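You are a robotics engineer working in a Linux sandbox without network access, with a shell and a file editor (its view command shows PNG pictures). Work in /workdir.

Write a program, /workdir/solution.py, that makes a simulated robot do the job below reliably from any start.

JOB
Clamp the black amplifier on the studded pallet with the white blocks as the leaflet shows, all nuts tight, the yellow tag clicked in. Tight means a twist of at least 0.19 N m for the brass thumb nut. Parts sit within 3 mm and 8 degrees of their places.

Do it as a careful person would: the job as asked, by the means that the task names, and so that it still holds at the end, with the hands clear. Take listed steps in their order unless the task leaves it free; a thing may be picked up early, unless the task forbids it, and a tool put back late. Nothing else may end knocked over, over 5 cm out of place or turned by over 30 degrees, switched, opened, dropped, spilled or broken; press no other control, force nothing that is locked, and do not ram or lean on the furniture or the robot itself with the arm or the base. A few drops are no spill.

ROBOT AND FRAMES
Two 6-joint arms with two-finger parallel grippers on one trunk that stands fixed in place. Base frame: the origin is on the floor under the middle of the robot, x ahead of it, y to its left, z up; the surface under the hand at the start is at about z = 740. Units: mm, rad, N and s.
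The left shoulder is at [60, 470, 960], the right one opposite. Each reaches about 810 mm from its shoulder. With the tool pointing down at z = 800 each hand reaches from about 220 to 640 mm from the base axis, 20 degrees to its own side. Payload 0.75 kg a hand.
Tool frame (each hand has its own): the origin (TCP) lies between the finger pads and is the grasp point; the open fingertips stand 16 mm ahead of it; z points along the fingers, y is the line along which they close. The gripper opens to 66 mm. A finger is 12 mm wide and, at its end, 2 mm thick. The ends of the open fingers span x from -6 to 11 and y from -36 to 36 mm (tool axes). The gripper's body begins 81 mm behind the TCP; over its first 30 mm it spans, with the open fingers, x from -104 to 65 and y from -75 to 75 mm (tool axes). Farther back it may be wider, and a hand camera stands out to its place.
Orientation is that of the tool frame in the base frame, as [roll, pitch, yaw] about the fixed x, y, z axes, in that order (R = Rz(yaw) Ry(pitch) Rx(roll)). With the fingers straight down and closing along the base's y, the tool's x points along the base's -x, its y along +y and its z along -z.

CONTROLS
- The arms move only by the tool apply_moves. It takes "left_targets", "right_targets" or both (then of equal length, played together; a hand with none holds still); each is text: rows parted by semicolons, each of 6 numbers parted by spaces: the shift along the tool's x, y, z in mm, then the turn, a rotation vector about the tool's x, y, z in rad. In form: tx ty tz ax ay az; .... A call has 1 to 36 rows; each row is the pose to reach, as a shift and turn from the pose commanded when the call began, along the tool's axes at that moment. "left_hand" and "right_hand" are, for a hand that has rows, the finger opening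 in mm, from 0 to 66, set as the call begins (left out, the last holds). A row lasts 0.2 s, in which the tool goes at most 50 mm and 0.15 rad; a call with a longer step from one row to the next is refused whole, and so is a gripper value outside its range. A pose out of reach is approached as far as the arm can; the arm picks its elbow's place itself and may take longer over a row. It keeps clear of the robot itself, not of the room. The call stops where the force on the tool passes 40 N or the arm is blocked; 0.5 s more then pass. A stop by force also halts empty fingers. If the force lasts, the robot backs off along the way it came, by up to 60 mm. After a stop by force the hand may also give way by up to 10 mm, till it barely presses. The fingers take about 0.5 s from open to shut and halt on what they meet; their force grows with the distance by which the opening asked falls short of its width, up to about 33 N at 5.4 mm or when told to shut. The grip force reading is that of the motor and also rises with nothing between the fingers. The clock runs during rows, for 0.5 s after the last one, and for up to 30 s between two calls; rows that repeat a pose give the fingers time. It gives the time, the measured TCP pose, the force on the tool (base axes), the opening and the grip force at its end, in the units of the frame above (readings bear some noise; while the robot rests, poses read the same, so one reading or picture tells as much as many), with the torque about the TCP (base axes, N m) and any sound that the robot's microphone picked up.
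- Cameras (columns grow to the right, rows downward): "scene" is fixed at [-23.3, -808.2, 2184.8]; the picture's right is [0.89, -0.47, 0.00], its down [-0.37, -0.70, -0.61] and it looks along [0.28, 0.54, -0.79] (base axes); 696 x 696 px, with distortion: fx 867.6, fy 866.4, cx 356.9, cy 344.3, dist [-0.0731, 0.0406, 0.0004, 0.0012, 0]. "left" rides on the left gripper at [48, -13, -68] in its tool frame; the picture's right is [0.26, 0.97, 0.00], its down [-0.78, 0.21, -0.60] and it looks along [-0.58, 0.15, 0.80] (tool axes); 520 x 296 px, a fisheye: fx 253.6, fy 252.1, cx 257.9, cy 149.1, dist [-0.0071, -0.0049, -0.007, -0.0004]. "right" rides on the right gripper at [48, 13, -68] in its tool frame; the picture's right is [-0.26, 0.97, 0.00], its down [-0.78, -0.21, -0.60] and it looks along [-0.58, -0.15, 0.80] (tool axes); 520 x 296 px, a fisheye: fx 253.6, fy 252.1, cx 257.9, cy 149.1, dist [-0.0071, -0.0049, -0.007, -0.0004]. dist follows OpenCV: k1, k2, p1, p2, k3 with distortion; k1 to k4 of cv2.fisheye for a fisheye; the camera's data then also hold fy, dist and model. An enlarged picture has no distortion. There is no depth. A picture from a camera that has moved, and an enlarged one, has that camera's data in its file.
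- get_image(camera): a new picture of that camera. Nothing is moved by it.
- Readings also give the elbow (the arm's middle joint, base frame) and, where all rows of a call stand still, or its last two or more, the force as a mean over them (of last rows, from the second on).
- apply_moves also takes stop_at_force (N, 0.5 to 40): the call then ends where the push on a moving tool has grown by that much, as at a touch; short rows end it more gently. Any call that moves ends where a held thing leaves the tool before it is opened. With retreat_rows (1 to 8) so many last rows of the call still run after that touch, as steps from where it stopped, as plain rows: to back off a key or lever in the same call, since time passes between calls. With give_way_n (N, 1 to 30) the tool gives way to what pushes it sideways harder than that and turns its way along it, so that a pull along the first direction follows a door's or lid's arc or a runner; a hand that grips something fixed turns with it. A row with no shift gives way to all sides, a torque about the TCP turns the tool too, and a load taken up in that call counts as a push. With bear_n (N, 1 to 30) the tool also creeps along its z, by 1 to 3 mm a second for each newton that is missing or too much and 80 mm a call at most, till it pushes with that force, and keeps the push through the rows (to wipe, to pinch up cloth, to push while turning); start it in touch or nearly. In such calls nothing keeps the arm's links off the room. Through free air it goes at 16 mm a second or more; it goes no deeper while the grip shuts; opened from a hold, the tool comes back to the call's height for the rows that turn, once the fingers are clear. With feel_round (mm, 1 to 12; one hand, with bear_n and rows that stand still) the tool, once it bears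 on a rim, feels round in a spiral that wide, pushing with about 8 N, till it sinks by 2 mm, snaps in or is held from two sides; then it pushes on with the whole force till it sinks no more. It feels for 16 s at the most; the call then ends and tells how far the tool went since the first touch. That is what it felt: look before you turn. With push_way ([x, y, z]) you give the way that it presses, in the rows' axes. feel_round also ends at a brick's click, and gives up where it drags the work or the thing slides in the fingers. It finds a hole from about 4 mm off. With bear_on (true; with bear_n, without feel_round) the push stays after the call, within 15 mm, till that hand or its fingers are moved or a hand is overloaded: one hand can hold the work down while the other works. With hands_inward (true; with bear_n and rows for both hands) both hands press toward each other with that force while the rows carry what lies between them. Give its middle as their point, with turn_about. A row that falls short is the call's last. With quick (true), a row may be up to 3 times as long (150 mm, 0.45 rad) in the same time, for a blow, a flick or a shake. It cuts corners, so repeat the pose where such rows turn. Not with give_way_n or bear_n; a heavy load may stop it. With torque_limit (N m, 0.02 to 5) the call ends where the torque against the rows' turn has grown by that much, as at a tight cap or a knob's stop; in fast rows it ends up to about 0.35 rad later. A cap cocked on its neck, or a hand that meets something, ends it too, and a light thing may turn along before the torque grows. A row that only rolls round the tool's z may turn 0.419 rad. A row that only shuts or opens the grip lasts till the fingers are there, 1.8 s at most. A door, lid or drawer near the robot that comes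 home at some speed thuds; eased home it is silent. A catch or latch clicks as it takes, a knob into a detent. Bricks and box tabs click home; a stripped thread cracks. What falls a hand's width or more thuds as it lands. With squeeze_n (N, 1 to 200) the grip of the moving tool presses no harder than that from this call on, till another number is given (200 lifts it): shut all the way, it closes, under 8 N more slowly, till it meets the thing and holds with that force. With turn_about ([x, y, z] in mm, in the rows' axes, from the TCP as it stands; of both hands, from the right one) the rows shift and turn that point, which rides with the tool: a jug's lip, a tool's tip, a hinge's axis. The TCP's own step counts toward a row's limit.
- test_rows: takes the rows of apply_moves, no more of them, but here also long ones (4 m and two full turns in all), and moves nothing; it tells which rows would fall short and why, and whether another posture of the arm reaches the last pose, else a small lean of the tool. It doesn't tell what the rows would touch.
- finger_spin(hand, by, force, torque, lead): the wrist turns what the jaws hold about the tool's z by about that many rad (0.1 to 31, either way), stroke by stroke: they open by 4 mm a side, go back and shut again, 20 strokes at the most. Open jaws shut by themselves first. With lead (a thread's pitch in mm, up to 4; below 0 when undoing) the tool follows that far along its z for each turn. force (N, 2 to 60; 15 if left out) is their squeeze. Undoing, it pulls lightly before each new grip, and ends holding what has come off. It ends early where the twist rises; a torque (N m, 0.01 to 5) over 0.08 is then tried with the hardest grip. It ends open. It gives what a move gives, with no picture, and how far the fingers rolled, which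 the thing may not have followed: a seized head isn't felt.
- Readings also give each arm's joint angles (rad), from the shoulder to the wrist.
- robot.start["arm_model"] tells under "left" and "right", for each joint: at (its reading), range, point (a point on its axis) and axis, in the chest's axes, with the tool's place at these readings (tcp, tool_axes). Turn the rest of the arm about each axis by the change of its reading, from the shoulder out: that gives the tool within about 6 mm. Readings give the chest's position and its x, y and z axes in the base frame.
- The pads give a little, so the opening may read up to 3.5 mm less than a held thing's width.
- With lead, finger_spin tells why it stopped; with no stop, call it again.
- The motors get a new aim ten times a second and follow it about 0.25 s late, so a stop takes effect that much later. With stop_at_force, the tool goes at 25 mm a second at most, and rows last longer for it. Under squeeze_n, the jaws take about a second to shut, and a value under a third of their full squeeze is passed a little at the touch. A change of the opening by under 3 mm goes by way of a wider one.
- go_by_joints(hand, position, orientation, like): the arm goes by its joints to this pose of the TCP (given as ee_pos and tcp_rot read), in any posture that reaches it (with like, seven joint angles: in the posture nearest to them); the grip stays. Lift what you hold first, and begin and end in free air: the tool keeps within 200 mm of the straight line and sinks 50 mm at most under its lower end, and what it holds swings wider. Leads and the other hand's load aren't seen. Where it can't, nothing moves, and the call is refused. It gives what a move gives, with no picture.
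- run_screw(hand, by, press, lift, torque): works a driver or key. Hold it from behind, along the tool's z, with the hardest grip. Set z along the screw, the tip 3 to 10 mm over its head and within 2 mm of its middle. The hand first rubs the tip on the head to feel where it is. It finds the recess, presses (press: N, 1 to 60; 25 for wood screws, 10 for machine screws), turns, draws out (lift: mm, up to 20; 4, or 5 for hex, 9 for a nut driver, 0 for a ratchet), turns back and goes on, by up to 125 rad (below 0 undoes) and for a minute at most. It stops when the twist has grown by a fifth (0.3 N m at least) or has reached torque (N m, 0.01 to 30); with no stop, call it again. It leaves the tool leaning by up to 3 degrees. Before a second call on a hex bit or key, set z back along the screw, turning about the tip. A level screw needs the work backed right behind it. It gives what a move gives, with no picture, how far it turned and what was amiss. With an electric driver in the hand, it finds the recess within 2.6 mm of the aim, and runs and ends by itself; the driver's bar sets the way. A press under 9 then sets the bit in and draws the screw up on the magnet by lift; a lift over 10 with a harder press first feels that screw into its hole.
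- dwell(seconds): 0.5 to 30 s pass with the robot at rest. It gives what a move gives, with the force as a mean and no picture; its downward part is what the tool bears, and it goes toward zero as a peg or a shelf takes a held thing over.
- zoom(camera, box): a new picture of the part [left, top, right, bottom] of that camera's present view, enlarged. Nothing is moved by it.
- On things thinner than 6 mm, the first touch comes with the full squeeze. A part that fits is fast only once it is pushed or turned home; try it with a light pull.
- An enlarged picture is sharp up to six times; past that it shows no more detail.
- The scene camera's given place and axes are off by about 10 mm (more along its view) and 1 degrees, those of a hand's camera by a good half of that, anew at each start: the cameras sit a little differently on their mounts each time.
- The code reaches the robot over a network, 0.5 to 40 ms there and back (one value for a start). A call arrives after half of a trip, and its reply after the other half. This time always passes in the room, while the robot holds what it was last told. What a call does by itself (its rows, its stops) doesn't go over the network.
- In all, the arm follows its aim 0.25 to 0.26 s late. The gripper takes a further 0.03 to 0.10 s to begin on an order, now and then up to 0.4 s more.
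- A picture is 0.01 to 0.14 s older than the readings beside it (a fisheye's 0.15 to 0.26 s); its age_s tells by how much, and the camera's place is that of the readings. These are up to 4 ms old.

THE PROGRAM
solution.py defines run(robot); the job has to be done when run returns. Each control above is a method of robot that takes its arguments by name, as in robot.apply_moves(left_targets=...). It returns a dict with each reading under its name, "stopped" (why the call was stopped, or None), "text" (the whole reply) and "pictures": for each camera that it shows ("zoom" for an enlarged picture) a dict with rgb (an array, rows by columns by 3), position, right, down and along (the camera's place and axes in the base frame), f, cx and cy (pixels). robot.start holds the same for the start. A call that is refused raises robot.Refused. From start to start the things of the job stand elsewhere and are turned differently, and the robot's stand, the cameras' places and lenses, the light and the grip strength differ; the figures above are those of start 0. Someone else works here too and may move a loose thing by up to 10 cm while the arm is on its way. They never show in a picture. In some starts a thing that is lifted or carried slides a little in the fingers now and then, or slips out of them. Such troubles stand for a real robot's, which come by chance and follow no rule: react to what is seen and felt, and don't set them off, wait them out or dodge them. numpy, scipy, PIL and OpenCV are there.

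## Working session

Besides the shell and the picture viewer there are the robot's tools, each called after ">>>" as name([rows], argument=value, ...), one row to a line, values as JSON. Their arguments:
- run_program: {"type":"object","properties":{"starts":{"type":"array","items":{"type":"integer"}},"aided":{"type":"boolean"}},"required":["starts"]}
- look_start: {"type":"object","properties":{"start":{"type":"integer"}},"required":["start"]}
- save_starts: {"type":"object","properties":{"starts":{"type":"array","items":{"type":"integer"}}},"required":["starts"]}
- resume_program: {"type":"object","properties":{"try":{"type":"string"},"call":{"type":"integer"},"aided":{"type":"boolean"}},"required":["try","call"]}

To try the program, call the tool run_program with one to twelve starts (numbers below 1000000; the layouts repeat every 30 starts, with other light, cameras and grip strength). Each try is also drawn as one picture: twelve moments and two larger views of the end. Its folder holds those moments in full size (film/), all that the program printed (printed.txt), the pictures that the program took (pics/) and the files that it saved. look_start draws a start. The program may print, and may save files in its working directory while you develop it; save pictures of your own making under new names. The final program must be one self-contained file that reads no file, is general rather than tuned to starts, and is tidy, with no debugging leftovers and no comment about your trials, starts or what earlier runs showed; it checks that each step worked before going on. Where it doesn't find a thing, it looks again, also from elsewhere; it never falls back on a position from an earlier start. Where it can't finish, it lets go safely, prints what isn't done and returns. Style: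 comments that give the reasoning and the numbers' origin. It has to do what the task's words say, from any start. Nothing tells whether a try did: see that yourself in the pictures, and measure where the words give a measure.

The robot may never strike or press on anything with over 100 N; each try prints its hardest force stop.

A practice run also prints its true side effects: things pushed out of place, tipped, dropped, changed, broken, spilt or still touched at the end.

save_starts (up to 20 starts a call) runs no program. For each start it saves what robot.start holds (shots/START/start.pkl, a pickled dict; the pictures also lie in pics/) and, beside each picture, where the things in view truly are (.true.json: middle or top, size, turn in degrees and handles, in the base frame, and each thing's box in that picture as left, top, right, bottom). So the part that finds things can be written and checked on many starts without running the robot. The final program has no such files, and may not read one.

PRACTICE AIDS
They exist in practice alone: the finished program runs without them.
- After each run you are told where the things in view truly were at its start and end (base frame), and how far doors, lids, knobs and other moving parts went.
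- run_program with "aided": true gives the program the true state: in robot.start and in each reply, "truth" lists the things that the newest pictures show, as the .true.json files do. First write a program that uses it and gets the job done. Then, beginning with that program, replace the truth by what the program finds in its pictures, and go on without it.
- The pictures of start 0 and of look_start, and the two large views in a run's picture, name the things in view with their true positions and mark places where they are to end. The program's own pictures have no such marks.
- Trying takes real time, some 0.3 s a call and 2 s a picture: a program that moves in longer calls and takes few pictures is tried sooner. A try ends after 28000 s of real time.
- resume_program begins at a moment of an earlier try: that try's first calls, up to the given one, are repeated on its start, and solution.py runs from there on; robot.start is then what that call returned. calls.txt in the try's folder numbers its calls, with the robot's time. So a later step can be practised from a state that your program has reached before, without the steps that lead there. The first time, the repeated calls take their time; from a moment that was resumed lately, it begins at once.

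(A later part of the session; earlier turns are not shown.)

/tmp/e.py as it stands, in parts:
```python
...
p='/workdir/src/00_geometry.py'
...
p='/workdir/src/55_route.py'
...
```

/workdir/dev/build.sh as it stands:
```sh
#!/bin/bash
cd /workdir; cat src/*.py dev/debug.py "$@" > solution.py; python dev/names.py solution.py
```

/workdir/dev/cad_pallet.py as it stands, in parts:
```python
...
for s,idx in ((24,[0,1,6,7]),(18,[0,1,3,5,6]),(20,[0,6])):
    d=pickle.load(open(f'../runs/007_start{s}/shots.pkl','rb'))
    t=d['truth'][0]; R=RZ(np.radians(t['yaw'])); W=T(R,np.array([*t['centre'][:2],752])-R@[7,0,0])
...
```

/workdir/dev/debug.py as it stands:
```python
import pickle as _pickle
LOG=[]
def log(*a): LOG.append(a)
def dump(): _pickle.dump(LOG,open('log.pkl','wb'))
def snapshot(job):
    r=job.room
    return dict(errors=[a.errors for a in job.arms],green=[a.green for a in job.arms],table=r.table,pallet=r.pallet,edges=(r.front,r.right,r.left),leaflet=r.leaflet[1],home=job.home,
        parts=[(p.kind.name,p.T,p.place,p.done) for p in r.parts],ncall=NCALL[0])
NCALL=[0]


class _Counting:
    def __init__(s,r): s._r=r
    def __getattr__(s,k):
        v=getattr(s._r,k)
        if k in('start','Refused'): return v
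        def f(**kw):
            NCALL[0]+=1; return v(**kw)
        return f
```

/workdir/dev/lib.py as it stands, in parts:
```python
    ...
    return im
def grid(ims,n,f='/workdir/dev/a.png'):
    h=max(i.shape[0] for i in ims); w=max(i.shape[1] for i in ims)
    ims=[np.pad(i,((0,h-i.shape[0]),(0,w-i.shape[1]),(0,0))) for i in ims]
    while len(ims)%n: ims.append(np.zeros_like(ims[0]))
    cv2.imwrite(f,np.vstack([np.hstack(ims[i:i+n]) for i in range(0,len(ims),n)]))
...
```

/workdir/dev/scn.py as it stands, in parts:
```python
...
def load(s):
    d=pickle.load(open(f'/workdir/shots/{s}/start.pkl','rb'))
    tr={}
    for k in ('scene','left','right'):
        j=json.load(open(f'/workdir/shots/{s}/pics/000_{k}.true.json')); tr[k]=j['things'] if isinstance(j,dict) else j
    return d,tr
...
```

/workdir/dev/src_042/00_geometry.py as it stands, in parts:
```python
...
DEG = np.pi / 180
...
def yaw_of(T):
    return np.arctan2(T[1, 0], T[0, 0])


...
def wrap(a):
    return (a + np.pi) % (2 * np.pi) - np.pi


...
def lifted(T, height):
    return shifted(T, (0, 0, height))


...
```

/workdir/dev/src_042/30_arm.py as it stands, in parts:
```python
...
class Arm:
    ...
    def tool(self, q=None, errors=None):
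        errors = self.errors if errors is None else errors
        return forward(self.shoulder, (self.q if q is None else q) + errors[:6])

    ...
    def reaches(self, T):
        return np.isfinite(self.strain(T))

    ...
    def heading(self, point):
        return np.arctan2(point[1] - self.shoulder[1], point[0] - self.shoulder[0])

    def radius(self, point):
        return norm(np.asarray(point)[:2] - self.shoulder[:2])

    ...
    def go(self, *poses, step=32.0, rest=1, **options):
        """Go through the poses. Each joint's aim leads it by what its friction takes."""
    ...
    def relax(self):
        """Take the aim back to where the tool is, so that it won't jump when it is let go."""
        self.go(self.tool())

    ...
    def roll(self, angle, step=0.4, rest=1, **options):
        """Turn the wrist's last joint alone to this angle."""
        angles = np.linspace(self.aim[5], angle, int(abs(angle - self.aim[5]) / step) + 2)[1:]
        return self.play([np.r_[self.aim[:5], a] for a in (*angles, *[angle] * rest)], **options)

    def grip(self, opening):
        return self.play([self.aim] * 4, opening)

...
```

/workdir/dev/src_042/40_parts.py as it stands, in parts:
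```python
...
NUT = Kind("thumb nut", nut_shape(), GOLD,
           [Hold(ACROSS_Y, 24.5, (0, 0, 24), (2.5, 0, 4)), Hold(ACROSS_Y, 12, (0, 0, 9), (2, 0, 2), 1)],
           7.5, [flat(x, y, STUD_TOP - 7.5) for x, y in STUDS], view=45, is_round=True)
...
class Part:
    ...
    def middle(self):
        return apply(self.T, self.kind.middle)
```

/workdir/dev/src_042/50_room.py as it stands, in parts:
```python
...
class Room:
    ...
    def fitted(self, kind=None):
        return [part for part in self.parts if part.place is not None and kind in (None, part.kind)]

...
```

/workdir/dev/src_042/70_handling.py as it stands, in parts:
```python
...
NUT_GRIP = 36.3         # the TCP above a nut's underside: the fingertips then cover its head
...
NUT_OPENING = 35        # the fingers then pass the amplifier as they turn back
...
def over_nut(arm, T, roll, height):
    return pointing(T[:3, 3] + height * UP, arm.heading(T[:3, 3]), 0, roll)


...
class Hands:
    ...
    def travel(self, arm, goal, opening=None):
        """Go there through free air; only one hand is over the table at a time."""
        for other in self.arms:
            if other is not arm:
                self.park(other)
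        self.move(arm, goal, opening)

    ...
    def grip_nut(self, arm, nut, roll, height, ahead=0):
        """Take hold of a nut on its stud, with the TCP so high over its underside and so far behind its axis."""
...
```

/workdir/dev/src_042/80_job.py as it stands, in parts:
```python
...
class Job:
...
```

```bash
cd /workdir/dev; cat exp_torque.py; cat main.py; ls ../runs | tail -30 | tr '\n' ' '; python - <<'E'
import pickle
L=pickle.load(open('/workdir/runs/040_start224/log.pkl','rb'))
for l in L:
    if l[0]=='look' and l[7]: print(l[7][:3]); break
E
```

```text
def run(robot):
    try: experiment(robot)
    finally: dump()
def experiment(robot):
    name,job=restored(robot); room,hands=job.room,job.hands
    k=min(range(4),key=lambda k:job.arms[1].radius((room.pallet@NUT.places[k])[:3,3]))
    for kind in (BLOCK,NUT):
        for _ in range(8):
            if room.fitted(kind): break
            log("step",0,0,snapshot(job))
            if room.lost_at is not None: hands.search()
            holder=next((a for a in job.arms if a.load),None)
            if holder: job.attempt(hands.set_aside,holder)
            if job.attempt(job.carry,room.loose(kind),[room.pallet@kind.places[k]],True) is None: job.attempt(job.recover)
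    nut=room.fitted(NUT)[0]; arm=job.arms[1]
    log("step",0,0,snapshot(job))
    hands.travel(arm,lifted(over_nut(arm,nut.T),25),NUT_OPENING)
    def back():
        arm.relax(); arm.grip(NUT_OPENING); arm.set_aim(); arm.roll(-STROKE,rest=3)
    def truth():
        t=robot.get_image(camera="right")["truth"]; P=nut.T[:2,3]
        n=min((x for x in t if 'nut' in x['name']),key=lambda x:norm(np.array(x['centre'][:2])-P)); p=[x for x in t if 'pallet' in x['name']][0]
        b=min((x for x in t if 'block' in x['name']),key=lambda x:norm(np.array(x['centre'][:2])-P))
        return n['yaw'],p['yaw'],b['yaw']
    for i in range(7):
        hands.grip_nut(arm,nut,0); arm.roll(STROKE,0.4); nut.place=lifted(nut.place,-0.825); print('free',arm.twist,end=' '); back()
    log("step",0,0,snapshot(job))
    def slow(label,n,ahead,deeper=0,step=0.12):
        nut.place=lifted(nut.place,-deeper)
        T=hands.see_pallet(arm.look())@nut.place
        nut.place=lifted(nut.place,deeper)
        try: hands.close_on(arm,over_nut(arm,T)@pose((-ahead,0,0)),24.5)
        except Trouble as t: print(t)
        q0=arm.q[5]; out=[]
        for i in range(n):
            arm.roll(arm.aim[5]+step,0.4,rest=0); out.append(f"{(arm.q[5]-q0)/DEG:.0f}:{arm.twist:.2f}/{(arm.aim[5]-arm.q[5])*15:.2f}")
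        w=arm.opening; back(); print('\n',label,ahead,deeper,' '.join(out),'w',w,'true',truth(),NCALL[0])
    print('\nstart',truth())
    # free roll, for the friction
    out=[]
    for i in range(4):
        arm.roll(arm.aim[5]+0.12,0.4,rest=0); out.append(f"{arm.twist:.2f}/{(arm.aim[5]-arm.q[5])*15:.2f}")
    print('air',out); arm.roll(-STROKE,rest=3)
    slow('a',9,0); nut.place=lifted(nut.place,-0.3)
    slow('b',14,0,step=0.07)
    for ahead,deeper in ((0,0),(2,0),(2,0),(3,0),(2,4),(2,4),(2,8),(2,8),(2,12),(2,12)):
        slow('v',5,ahead,deeper,0.1)
_run=run
def run(robot):
    try: _run(_Counting(robot))
    finally: dump()
038_start230 038_start231 038_start232 038_start233 039_start224 040_start224 041_start234 041_start235 041_start236 041_start237 041_start238 041_start239 041_start240 041_start241 041_start242 041_start243 041_start244 041_start254 042_start245 042_start246 042_start247 042_start248 042_start249 042_start250 042_start251 042_start252 042_start253 042_start255 042_start256 042_start257 [{'name': 'studded pallet', 'centre': [414.0, -64.0, 762.0], 'size': [294.0, 274.0, 44.0], 'yaw': -88.0, 'tilt': 0, 'foot_top_z': [740.0, 784.0]}, {'name': 'blue rest', 'centre': [491.0, 128.0, 749.0], 'size': [32.0, 72.0, 19.0], 'yaw': -92.0, 'tilt': 0, 'foot_top_z': [740.0, 759.0]}, {'name': 'blue rest', 'centre': [353.0, 208.0, 749.0], 'size': [32.0, 72.0, 19.0], 'yaw': -21.0, 'tilt': 0, 'foot_top_z': [740.0, 759.0]}]
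```

```bash
cd /workdir/dev; cat > exp_audit.py <<'E'
def run(robot):
    job=Job(robot); job.run(); room,hands=job.room,job.hands
    w=[];cur=[]
    for l in LOG:
        if l[0]=='wrench': cur.append(l[1])
        elif l[0]=='stroke' and cur: w.append(max(cur)); cur=[]
    print('job strokes',w); LOG.clear()
    for nut in room.fitted(NUT):
        arm=min(job.arms,key=lambda arm: arm.radius(nut.middle()))
        along=wrap(2*(arm.heading(nut.T[:3,3])-yaw_of(room.pallet))+np.pi)/2
        T=over_nut(arm,nut.T,along-0.4,NUT_GRIP+12)
        if not arm.reaches(T): print('out of reach'); continue
        hands.travel(arm,T,NUT_OPENING)
        def truth():
            t=robot.get_image(camera=arm.name)["truth"]; P=nut.T[:2,3]
            n=min((x for x in t if 'nut' in x['name']),key=lambda x:norm(np.array(x['centre'][:2])-P)); p=[x for x in t if 'pallet' in x['name']][0]
            return n['yaw']-p['yaw']
        air=[]
        for i in range(5): arm.roll(arm.aim[5]+0.07,rest=0); air.append(arm.twist)
        y0=truth(); out=[]
        for level in (0.27,0.33,0.42):
            hands.grip_nut(arm,nut,along-0.4,NUT_GRIP-14.5,2); tw=0
            for i in range(40):
                arm.roll(arm.aim[5]+(0.03 if tw<level-0.06 else 0.012),rest=0); tw=max(tw,arm.twist)
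                if tw>=level: break
            arm.relax(); arm.grip(NUT_OPENING); arm.go(lifted(arm.tool(),25),step=8,rest=3)
            out.append(f'read {tw:.2f} -> turned {(truth()-y0+180)%360-180:.0f} deg')
        print(arm.name,'air',air,'|','; '.join(out))
E
./build.sh dev/exp_audit.py
```

```text
(no output)
```

>>> run_program(starts=[236,243], aided=true)

```text
start 236: the program ran to its end; ended at 1504 s after 890 calls; force stops 0; side effects: none; picture: runs/043_start236/film.png
truly, at the start (base frame, mm): studded pallet middle [366.0, -3.0, 762.0], turned -91.0 degrees; blue rest middle [301.0, 245.0, 749.0], turned 130.0 degrees; blue rest middle [313.0, 362.0, 749.0], turned -108.0 degrees; black amplifier middle [505.0, 215.0, 754.0], turned 1.0 degrees; white clamp block middle [441.0, -193.0, 749.0], turned -174.0 degrees; white clamp block middle [576.0, -184.0, 749.0], turned 126.0 degrees; white clamp block middle [565.0, -278.0, 749.0], turned 127.0 degrees; white clamp block middle [410.0, -273.0, 749.0], turned 135.0 degrees; brass thumb nut middle [581.0, -51.0, 754.0], turned -37.0 degrees; brass thumb nut middle [312.0, -276.0, 754.0], turned 10.0 degrees; brass thumb nut middle [578.0, 58.0, 754.0], turned -163.0 degrees; brass thumb nut middle [608.0, -347.0, 754.0], turned -30.0 degrees; yellow code tag middle [514.0, 307.0, 748.0], turned -129.0 degrees; leaflet middle [750.0, -81.0, 873.0], turned -85.0 degrees
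truly, at the end (base frame, mm): studded pallet middle [356.0, -7.0, 762.0], turned -92.0 degrees; blue rest middle [359.0, 67.0, 761.0], turned 88.0 degrees; blue rest middle [354.0, -68.0, 761.0], turned -92.0 degrees; black amplifier middle [357.0, 0.0, 775.0], turned -92.0 degrees; white clamp block middle [312.0, -41.0, 761.0], turned -92.0 degrees; white clamp block middle [401.0, 40.0, 761.0], turned 88.0 degrees; white clamp block middle [399.0, -44.0, 761.0], turned 88.0 degrees; white clamp block middle [315.0, 43.0, 761.0], turned -92.0 degrees; brass thumb nut middle [407.0, 40.0, 784.0], turned -44.0 degrees; brass thumb nut middle [306.0, -41.0, 784.0], turned -1.0 degrees; brass thumb nut middle [404.0, -44.0, 784.0], turned 158.0 degrees; brass thumb nut middle [309.0, 43.0, 784.0], turned -25.0 degrees; yellow code tag middle [275.0, -106.0, 760.0], turned 110.0 degrees; box of nitrile gloves middle [621.0, -570.0, 1064.0], turned -90.0 degrees
Done.
job strokes [0.45, 0.46, 0.41, 0.41]
right air [0.06, 0.11, 0.09, 0.03, 0.04] | read 0.34 -> turned 0 deg; read 0.36 -> turned -1 deg; read 0.43 -> turned -3 deg
right air [0.05, 0.05, 0.08, 0.05, 0.07] | read 0.43 -> turned -1 deg; read 0.43 -> turned -2 deg; read 0.44 -> turned -3 deg
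left air [0.03, 0.03, 0.04, 0.07, 0.06] | read 0.31 -> turned -1 deg; read 0.39 -> turned -2 deg; read 0.44 -> turned -3 deg
left air [0.06, 0.03, 0.05, 0.08, 0.02] | read 0.39 -> turned -1 deg; read 0.39 -> turned -2 deg; read 0.45 -> turned -3 deg

start 243: the program ran to its end; ended at 1557 s after 944 calls; force stops 0; side effects: none; picture: runs/043_start243/film.png
truly, at the start (base frame, mm): studded pallet middle [360.0, -116.0, 762.0], turned -90.0 degrees; blue rest middle [309.0, 214.0, 749.0], turned 138.0 degrees; blue rest middle [303.0, 105.0, 749.0], turned -133.0 degrees; black amplifier middle [449.0, 144.0, 754.0], turned -170.0 degrees; white clamp block middle [488.0, -316.0, 749.0], turned 122.0 degrees; white clamp block middle [423.0, -363.0, 749.0], turned -137.0 degrees; white clamp block middle [569.0, -333.0, 749.0], turned 156.0 degrees; white clamp block middle [477.0, -443.0, 749.0], turned 160.0 degrees; brass thumb nut middle [320.0, -353.0, 754.0], turned -149.0 degrees; brass thumb nut middle [269.0, -327.0, 754.0], turned -96.0 degrees; brass thumb nut middle [578.0, -230.0, 754.0], turned 57.0 degrees; brass thumb nut middle [546.0, -134.0, 754.0], turned -128.0 degrees; yellow code tag middle [610.0, -132.0, 748.0], turned 7.0 degrees; box of nitrile gloves middle [621.0, -670.0, 1064.0], turned -90.0 degrees; leaflet middle [761.0, -92.0, 873.0], turned -91.0 degrees
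truly, at the end (base frame, mm): studded pallet middle [350.0, -124.0, 762.0], turned -90.0 degrees; blue rest middle [351.0, -185.0, 761.0], turned -90.0 degrees; blue rest middle [350.0, -49.0, 761.0], turned 90.0 degrees; black amplifier middle [351.0, -118.0, 775.0], turned -90.0 degrees; white clamp block middle [394.0, -159.0, 761.0], turned 90.0 degrees; white clamp block middle [307.0, -159.0, 761.0], turned -90.0 degrees; white clamp block middle [394.0, -75.0, 761.0], turned 90.0 degrees; white clamp block middle [306.0, -75.0, 761.0], turned -84.0 degrees; brass thumb nut middle [399.0, -159.0, 784.0], turned 144.0 degrees; brass thumb nut middle [301.0, -160.0, 784.0], turned 119.0 degrees; brass thumb nut middle [301.0, -76.0, 784.0], turned 64.0 degrees; brass thumb nut middle [399.0, -75.0, 784.0], turned 158.0 degrees; yellow code tag middle [272.0, -226.0, 760.0], turned 172.0 degrees
Done.
job strokes [0.41, 0.38, 0.44, 0.43]
right air [0.06, 0.1, 0.02, 0.04, 0.04] | read 0.38 -> turned 0 deg; read 0.34 -> turned -1 deg; read 0.43 -> turned -2 deg
right air [0.05, -0.01, 0.01, 0.07, 0.05] | read 0.39 -> turned 0 deg; read 0.40 -> turned -1 deg; read 0.42 -> turned -2 deg
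right air [0.03, 0.06, 0.06, 0.02, 0.02] | read 0.41 -> turned -1 deg; read 0.42 -> turned -1 deg; read 0.46 -> turned -2 deg
right air [0.06, 0.06, 0.08, 0.09, 0.05] | read 0.34 -> turned 0 deg; read 0.37 -> turned 0 deg; read 0.44 -> turned -2 deg
```

```bash
cd /workdir; cp dev/final_042.py solution.py
```

```text
(no output)
```

```bash
cd /workdir; ls runs/043_start243 ; ls runs/043_start243/pics | head -5; ls runs/043_start243/pics | wc -l; python - <<'E'
import json,glob,numpy as np
fs=sorted(glob.glob('runs/043_start243/pics/*.json'),key=lambda f:int(f.split('/')[-1].split('_')[0]))
print(json.load(open(fs[50])).keys())
for f in fs:
    d=json.load(open(f))
    if 'position' not in d: continue
    p=np.array(d['position']); a=np.array(d['along']); hit=p+a*(765-p[2])/a[2]
    if np.linalg.norm(hit[:2]-(306,-75))<55 and p[2]<950: print(f.split('/')[-1],p.round(),hit[:2].round(),end=' | ')
E
```

```text
calls.txt
film
film.png
pics
printed.txt
solution.py
000_left.json
000_left.png
000_right.json
000_right.png
000_scene.json
340
dict_keys(['position', 'right', 'down', 'along', 'f', 'cx', 'cy', 'fy', 'dist', 'model', 'age_s'])
038_left.json [350.   6. 921.] [292. -99.] | 085_right.json [400. -97. 925.] [298. -96.] | 087_right.json [ 353. -166.  920.] [318. -56.] | 135_left.json [404. -21. 861.] [335. -45.] | 150_left.json [404. -23. 880.] [321. -53.] | 218_left.json [ 374. -118.  883.] [349. -90.] | 231_left.json [ 376. -100.  906.] [346. -68.] | 359_right.json [226. -53. 853.] [316. -70.] | 387_right.json [347. -42. 909.] [258. -66.] | 396_right.json [348. -41. 883.] [275. -59.] | 407_right.json [348. -42. 883.] [275. -60.] | 414_right.json [346. -42. 883.] [273. -60.] | 424_right.json [347. -42. 881.] [275. -60.] | 432_right.json [346. -43. 883.] [273. -61.] |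 442_right.json [344. -44. 880.] [272. -63.] | 451_right.json [345. -47. 878.] [275. -65.] | 459_right.json [248. -71. 870.] [335. -49.] | 606_right.json [443. -56. 910.] [352. -64.] | 701_right.json [ 264. -183.  897.] [ 341. -102.] | 709_right.json [ 261. -185.  922.] [355. -87.] | 836_right.json [243. -57. 883.] [340. -67.] | 838_right.json [244. -74. 882.] [341. -53.] | 848_right.json [247. -72. 880.] [343. -51.] | 850_right.json [248. -72. 881.] [346. -50.] | 860_right.json [245. -73. 880.] [340. -54.] | 862_right.json [245. -74. 880.] [341. -53.] | 876_right.json [246. -70. 880.] [344. -54.] | 
```

```bash
cd /workdir; python - <<'E'
import json,glob,numpy as np,cv2
fs=sorted(glob.glob('runs/043_start243/pics/*_[lr]*.json'),key=lambda f:int(f.split('/')[-1].split('_')[0]))
out=[]
for f in fs:
    n=int(f.split('/')[-1].split('_')[0]); d=json.load(open(f))
    if n<240 or d.get('model')!='fisheye': continue
    p=np.array(d['position'])
    if np.linalg.norm(p[:2]-(310,-85))>130 or p[2]>930: continue
    g=np.mgrid[-60:60:0.5,-60:60:0.5]; P=np.dstack([315-g[0],-85-g[1],np.full(g[0].shape,770.)])-p
    c=P@np.array([d['right'],d['down'],d['along']]).T; r=np.hypot(c[...,0],c[...,1]); t=np.arctan2(r,c[...,2])
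    px=(c[...,:2]*(t/r)[...,None]*(d['f'],d['fy'])+(d['cx'],d['cy'])).astype(np.float32)
    im=cv2.remap(cv2.imread(f[:-4]+'png'),px,None,cv2.INTER_CUBIC); cv2.putText(im,str(n),(4,16),0,.6,(0,0,255),2); out.append(im)
print(len(out)); out=out[:42]
while len(out)%7: out.append(out[0]*0)
cv2.imwrite('dev/a.png',np.vstack([np.hstack(out[i:i+7]) for i in range(0,len(out),7)]))
E
```

```text
66
```

View /workdir/dev/a.png

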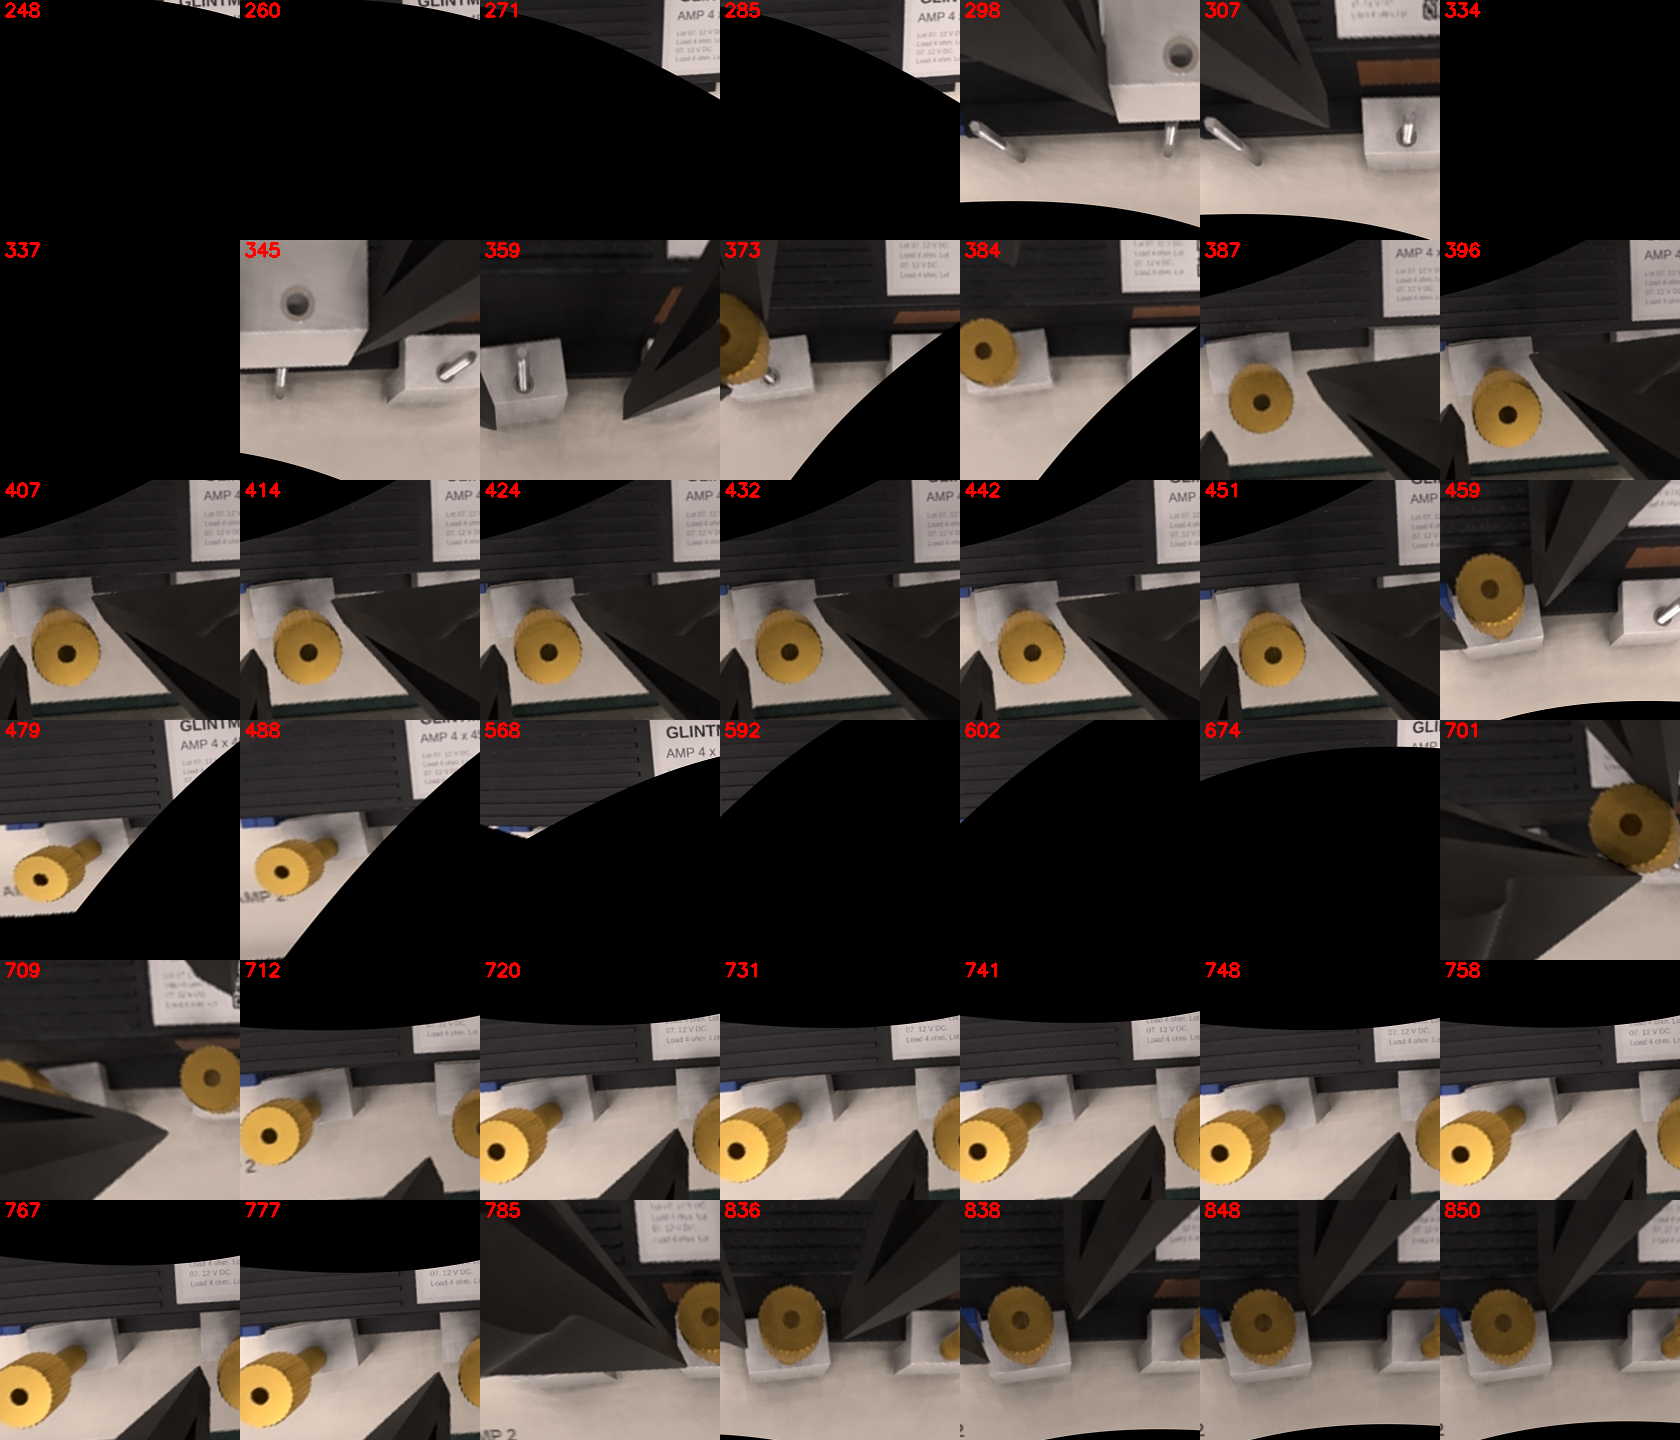

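```bash
cd /workdir/dev; ls ../runs/*/log.pkl | wc -l; ls ../runs/*/log.pkl | tr '\n' ' ' | sed 's#../runs/##g; s#/log.pkl##g'; echo; sed -n 300,330p ../runs/043_start243/calls.txt | tr '\n' ';'; cat > /tmp/d.py <<'E'
from lib import *
rows=[]
for f in sorted(glob.glob('/workdir/runs/0[23]*/log.pkl')):
    try: L=pickle.load(open(f,'rb'))
    except Exception as e: continue
    low=[]
    for l in L:
        if l[0]=='move': low=[]
        if l[0]=='lower': low.append(l[2])
        if l[0]=='fitted' and l[3]>0.62: rows.append((f.split('/')[-2],l[1],l[2][5]/DEG,tuple(low)))
for k in ('white block','blue rest','black amplifier'):
    y=np.array([r[2] for r in rows if r[1]==k]); print(k,len(y),np.histogram(abs(y),[0,1,2,3,4,5,6,7,8,90])[0])
for r in rows:
    if r[1]=='white block' and abs(r[2])>2.5: print(r)
E
PYTHONPATH=.:$PYTHONPATH timeout 500 python /tmp/d.py
```

```text
50
008_start3 011_start2 012_start2 013_start24 014_start24 015_start24 016_start24 017_start24 018_start39 018_start40 018_start41 018_start42 018_start43 018_start44 018_start46 018_start52 019_start33 020_start32 020_start33 020_start34 022_start32 023_start66 023_start69 023_start70 023_start71 023_start73 023_start74 023_start76 023_start79 023_start82 023_start85 024_start34 024_start60 024_start72 025_start34 025_start60 025_start72 026_start66 026_start70 026_start71 026_start73 026_start76 026_start82 033_start215 034_start215 035_start215 036_start215 037_start215 039_start224 040_start224 
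300 570.9 s apply_moves;301 578.7 s apply_moves;302 579.6 s apply_moves;303 579.6 s get_image;304 581.0 s apply_moves;305 582.1 s apply_moves;306 583.2 s apply_moves;307 584.3 s apply_moves;308 585.5 s apply_moves;309 587.6 s apply_moves;310 588.7 s apply_moves;311 608.0 s apply_moves;312 608.9 s apply_moves;313 610.4 s apply_moves;314 611.5 s apply_moves;315 613.4 s apply_moves;316 613.5 s get_image;317 614.3 s go_by_joints;318 621.9 s apply_moves;319 621.9 s get_image;320 624.3 s apply_moves;321 625.4 s apply_moves;322 626.5 s apply_moves;323 626.5 s get_image;324 628.1 s apply_moves;325 629.2 s apply_moves;326 630.4 s apply_moves;327 631.9 s apply_moves;328 633.4 s apply_moves;329 638.0 s apply_moves;330 638.0 s get_image;white block 3 [3 0 0 0 0 0 0 0 0]
blue rest 0 [0 0 0 0 0 0 0 0 0]
black amplifier 0 [0 0 0 0 0 0 0 0 0]
```

```bash
cd /workdir; cmp solution.py dev/final_042.py && cmp solution.py runs/042_start245/solution.py && echo final
```

```text
final
```

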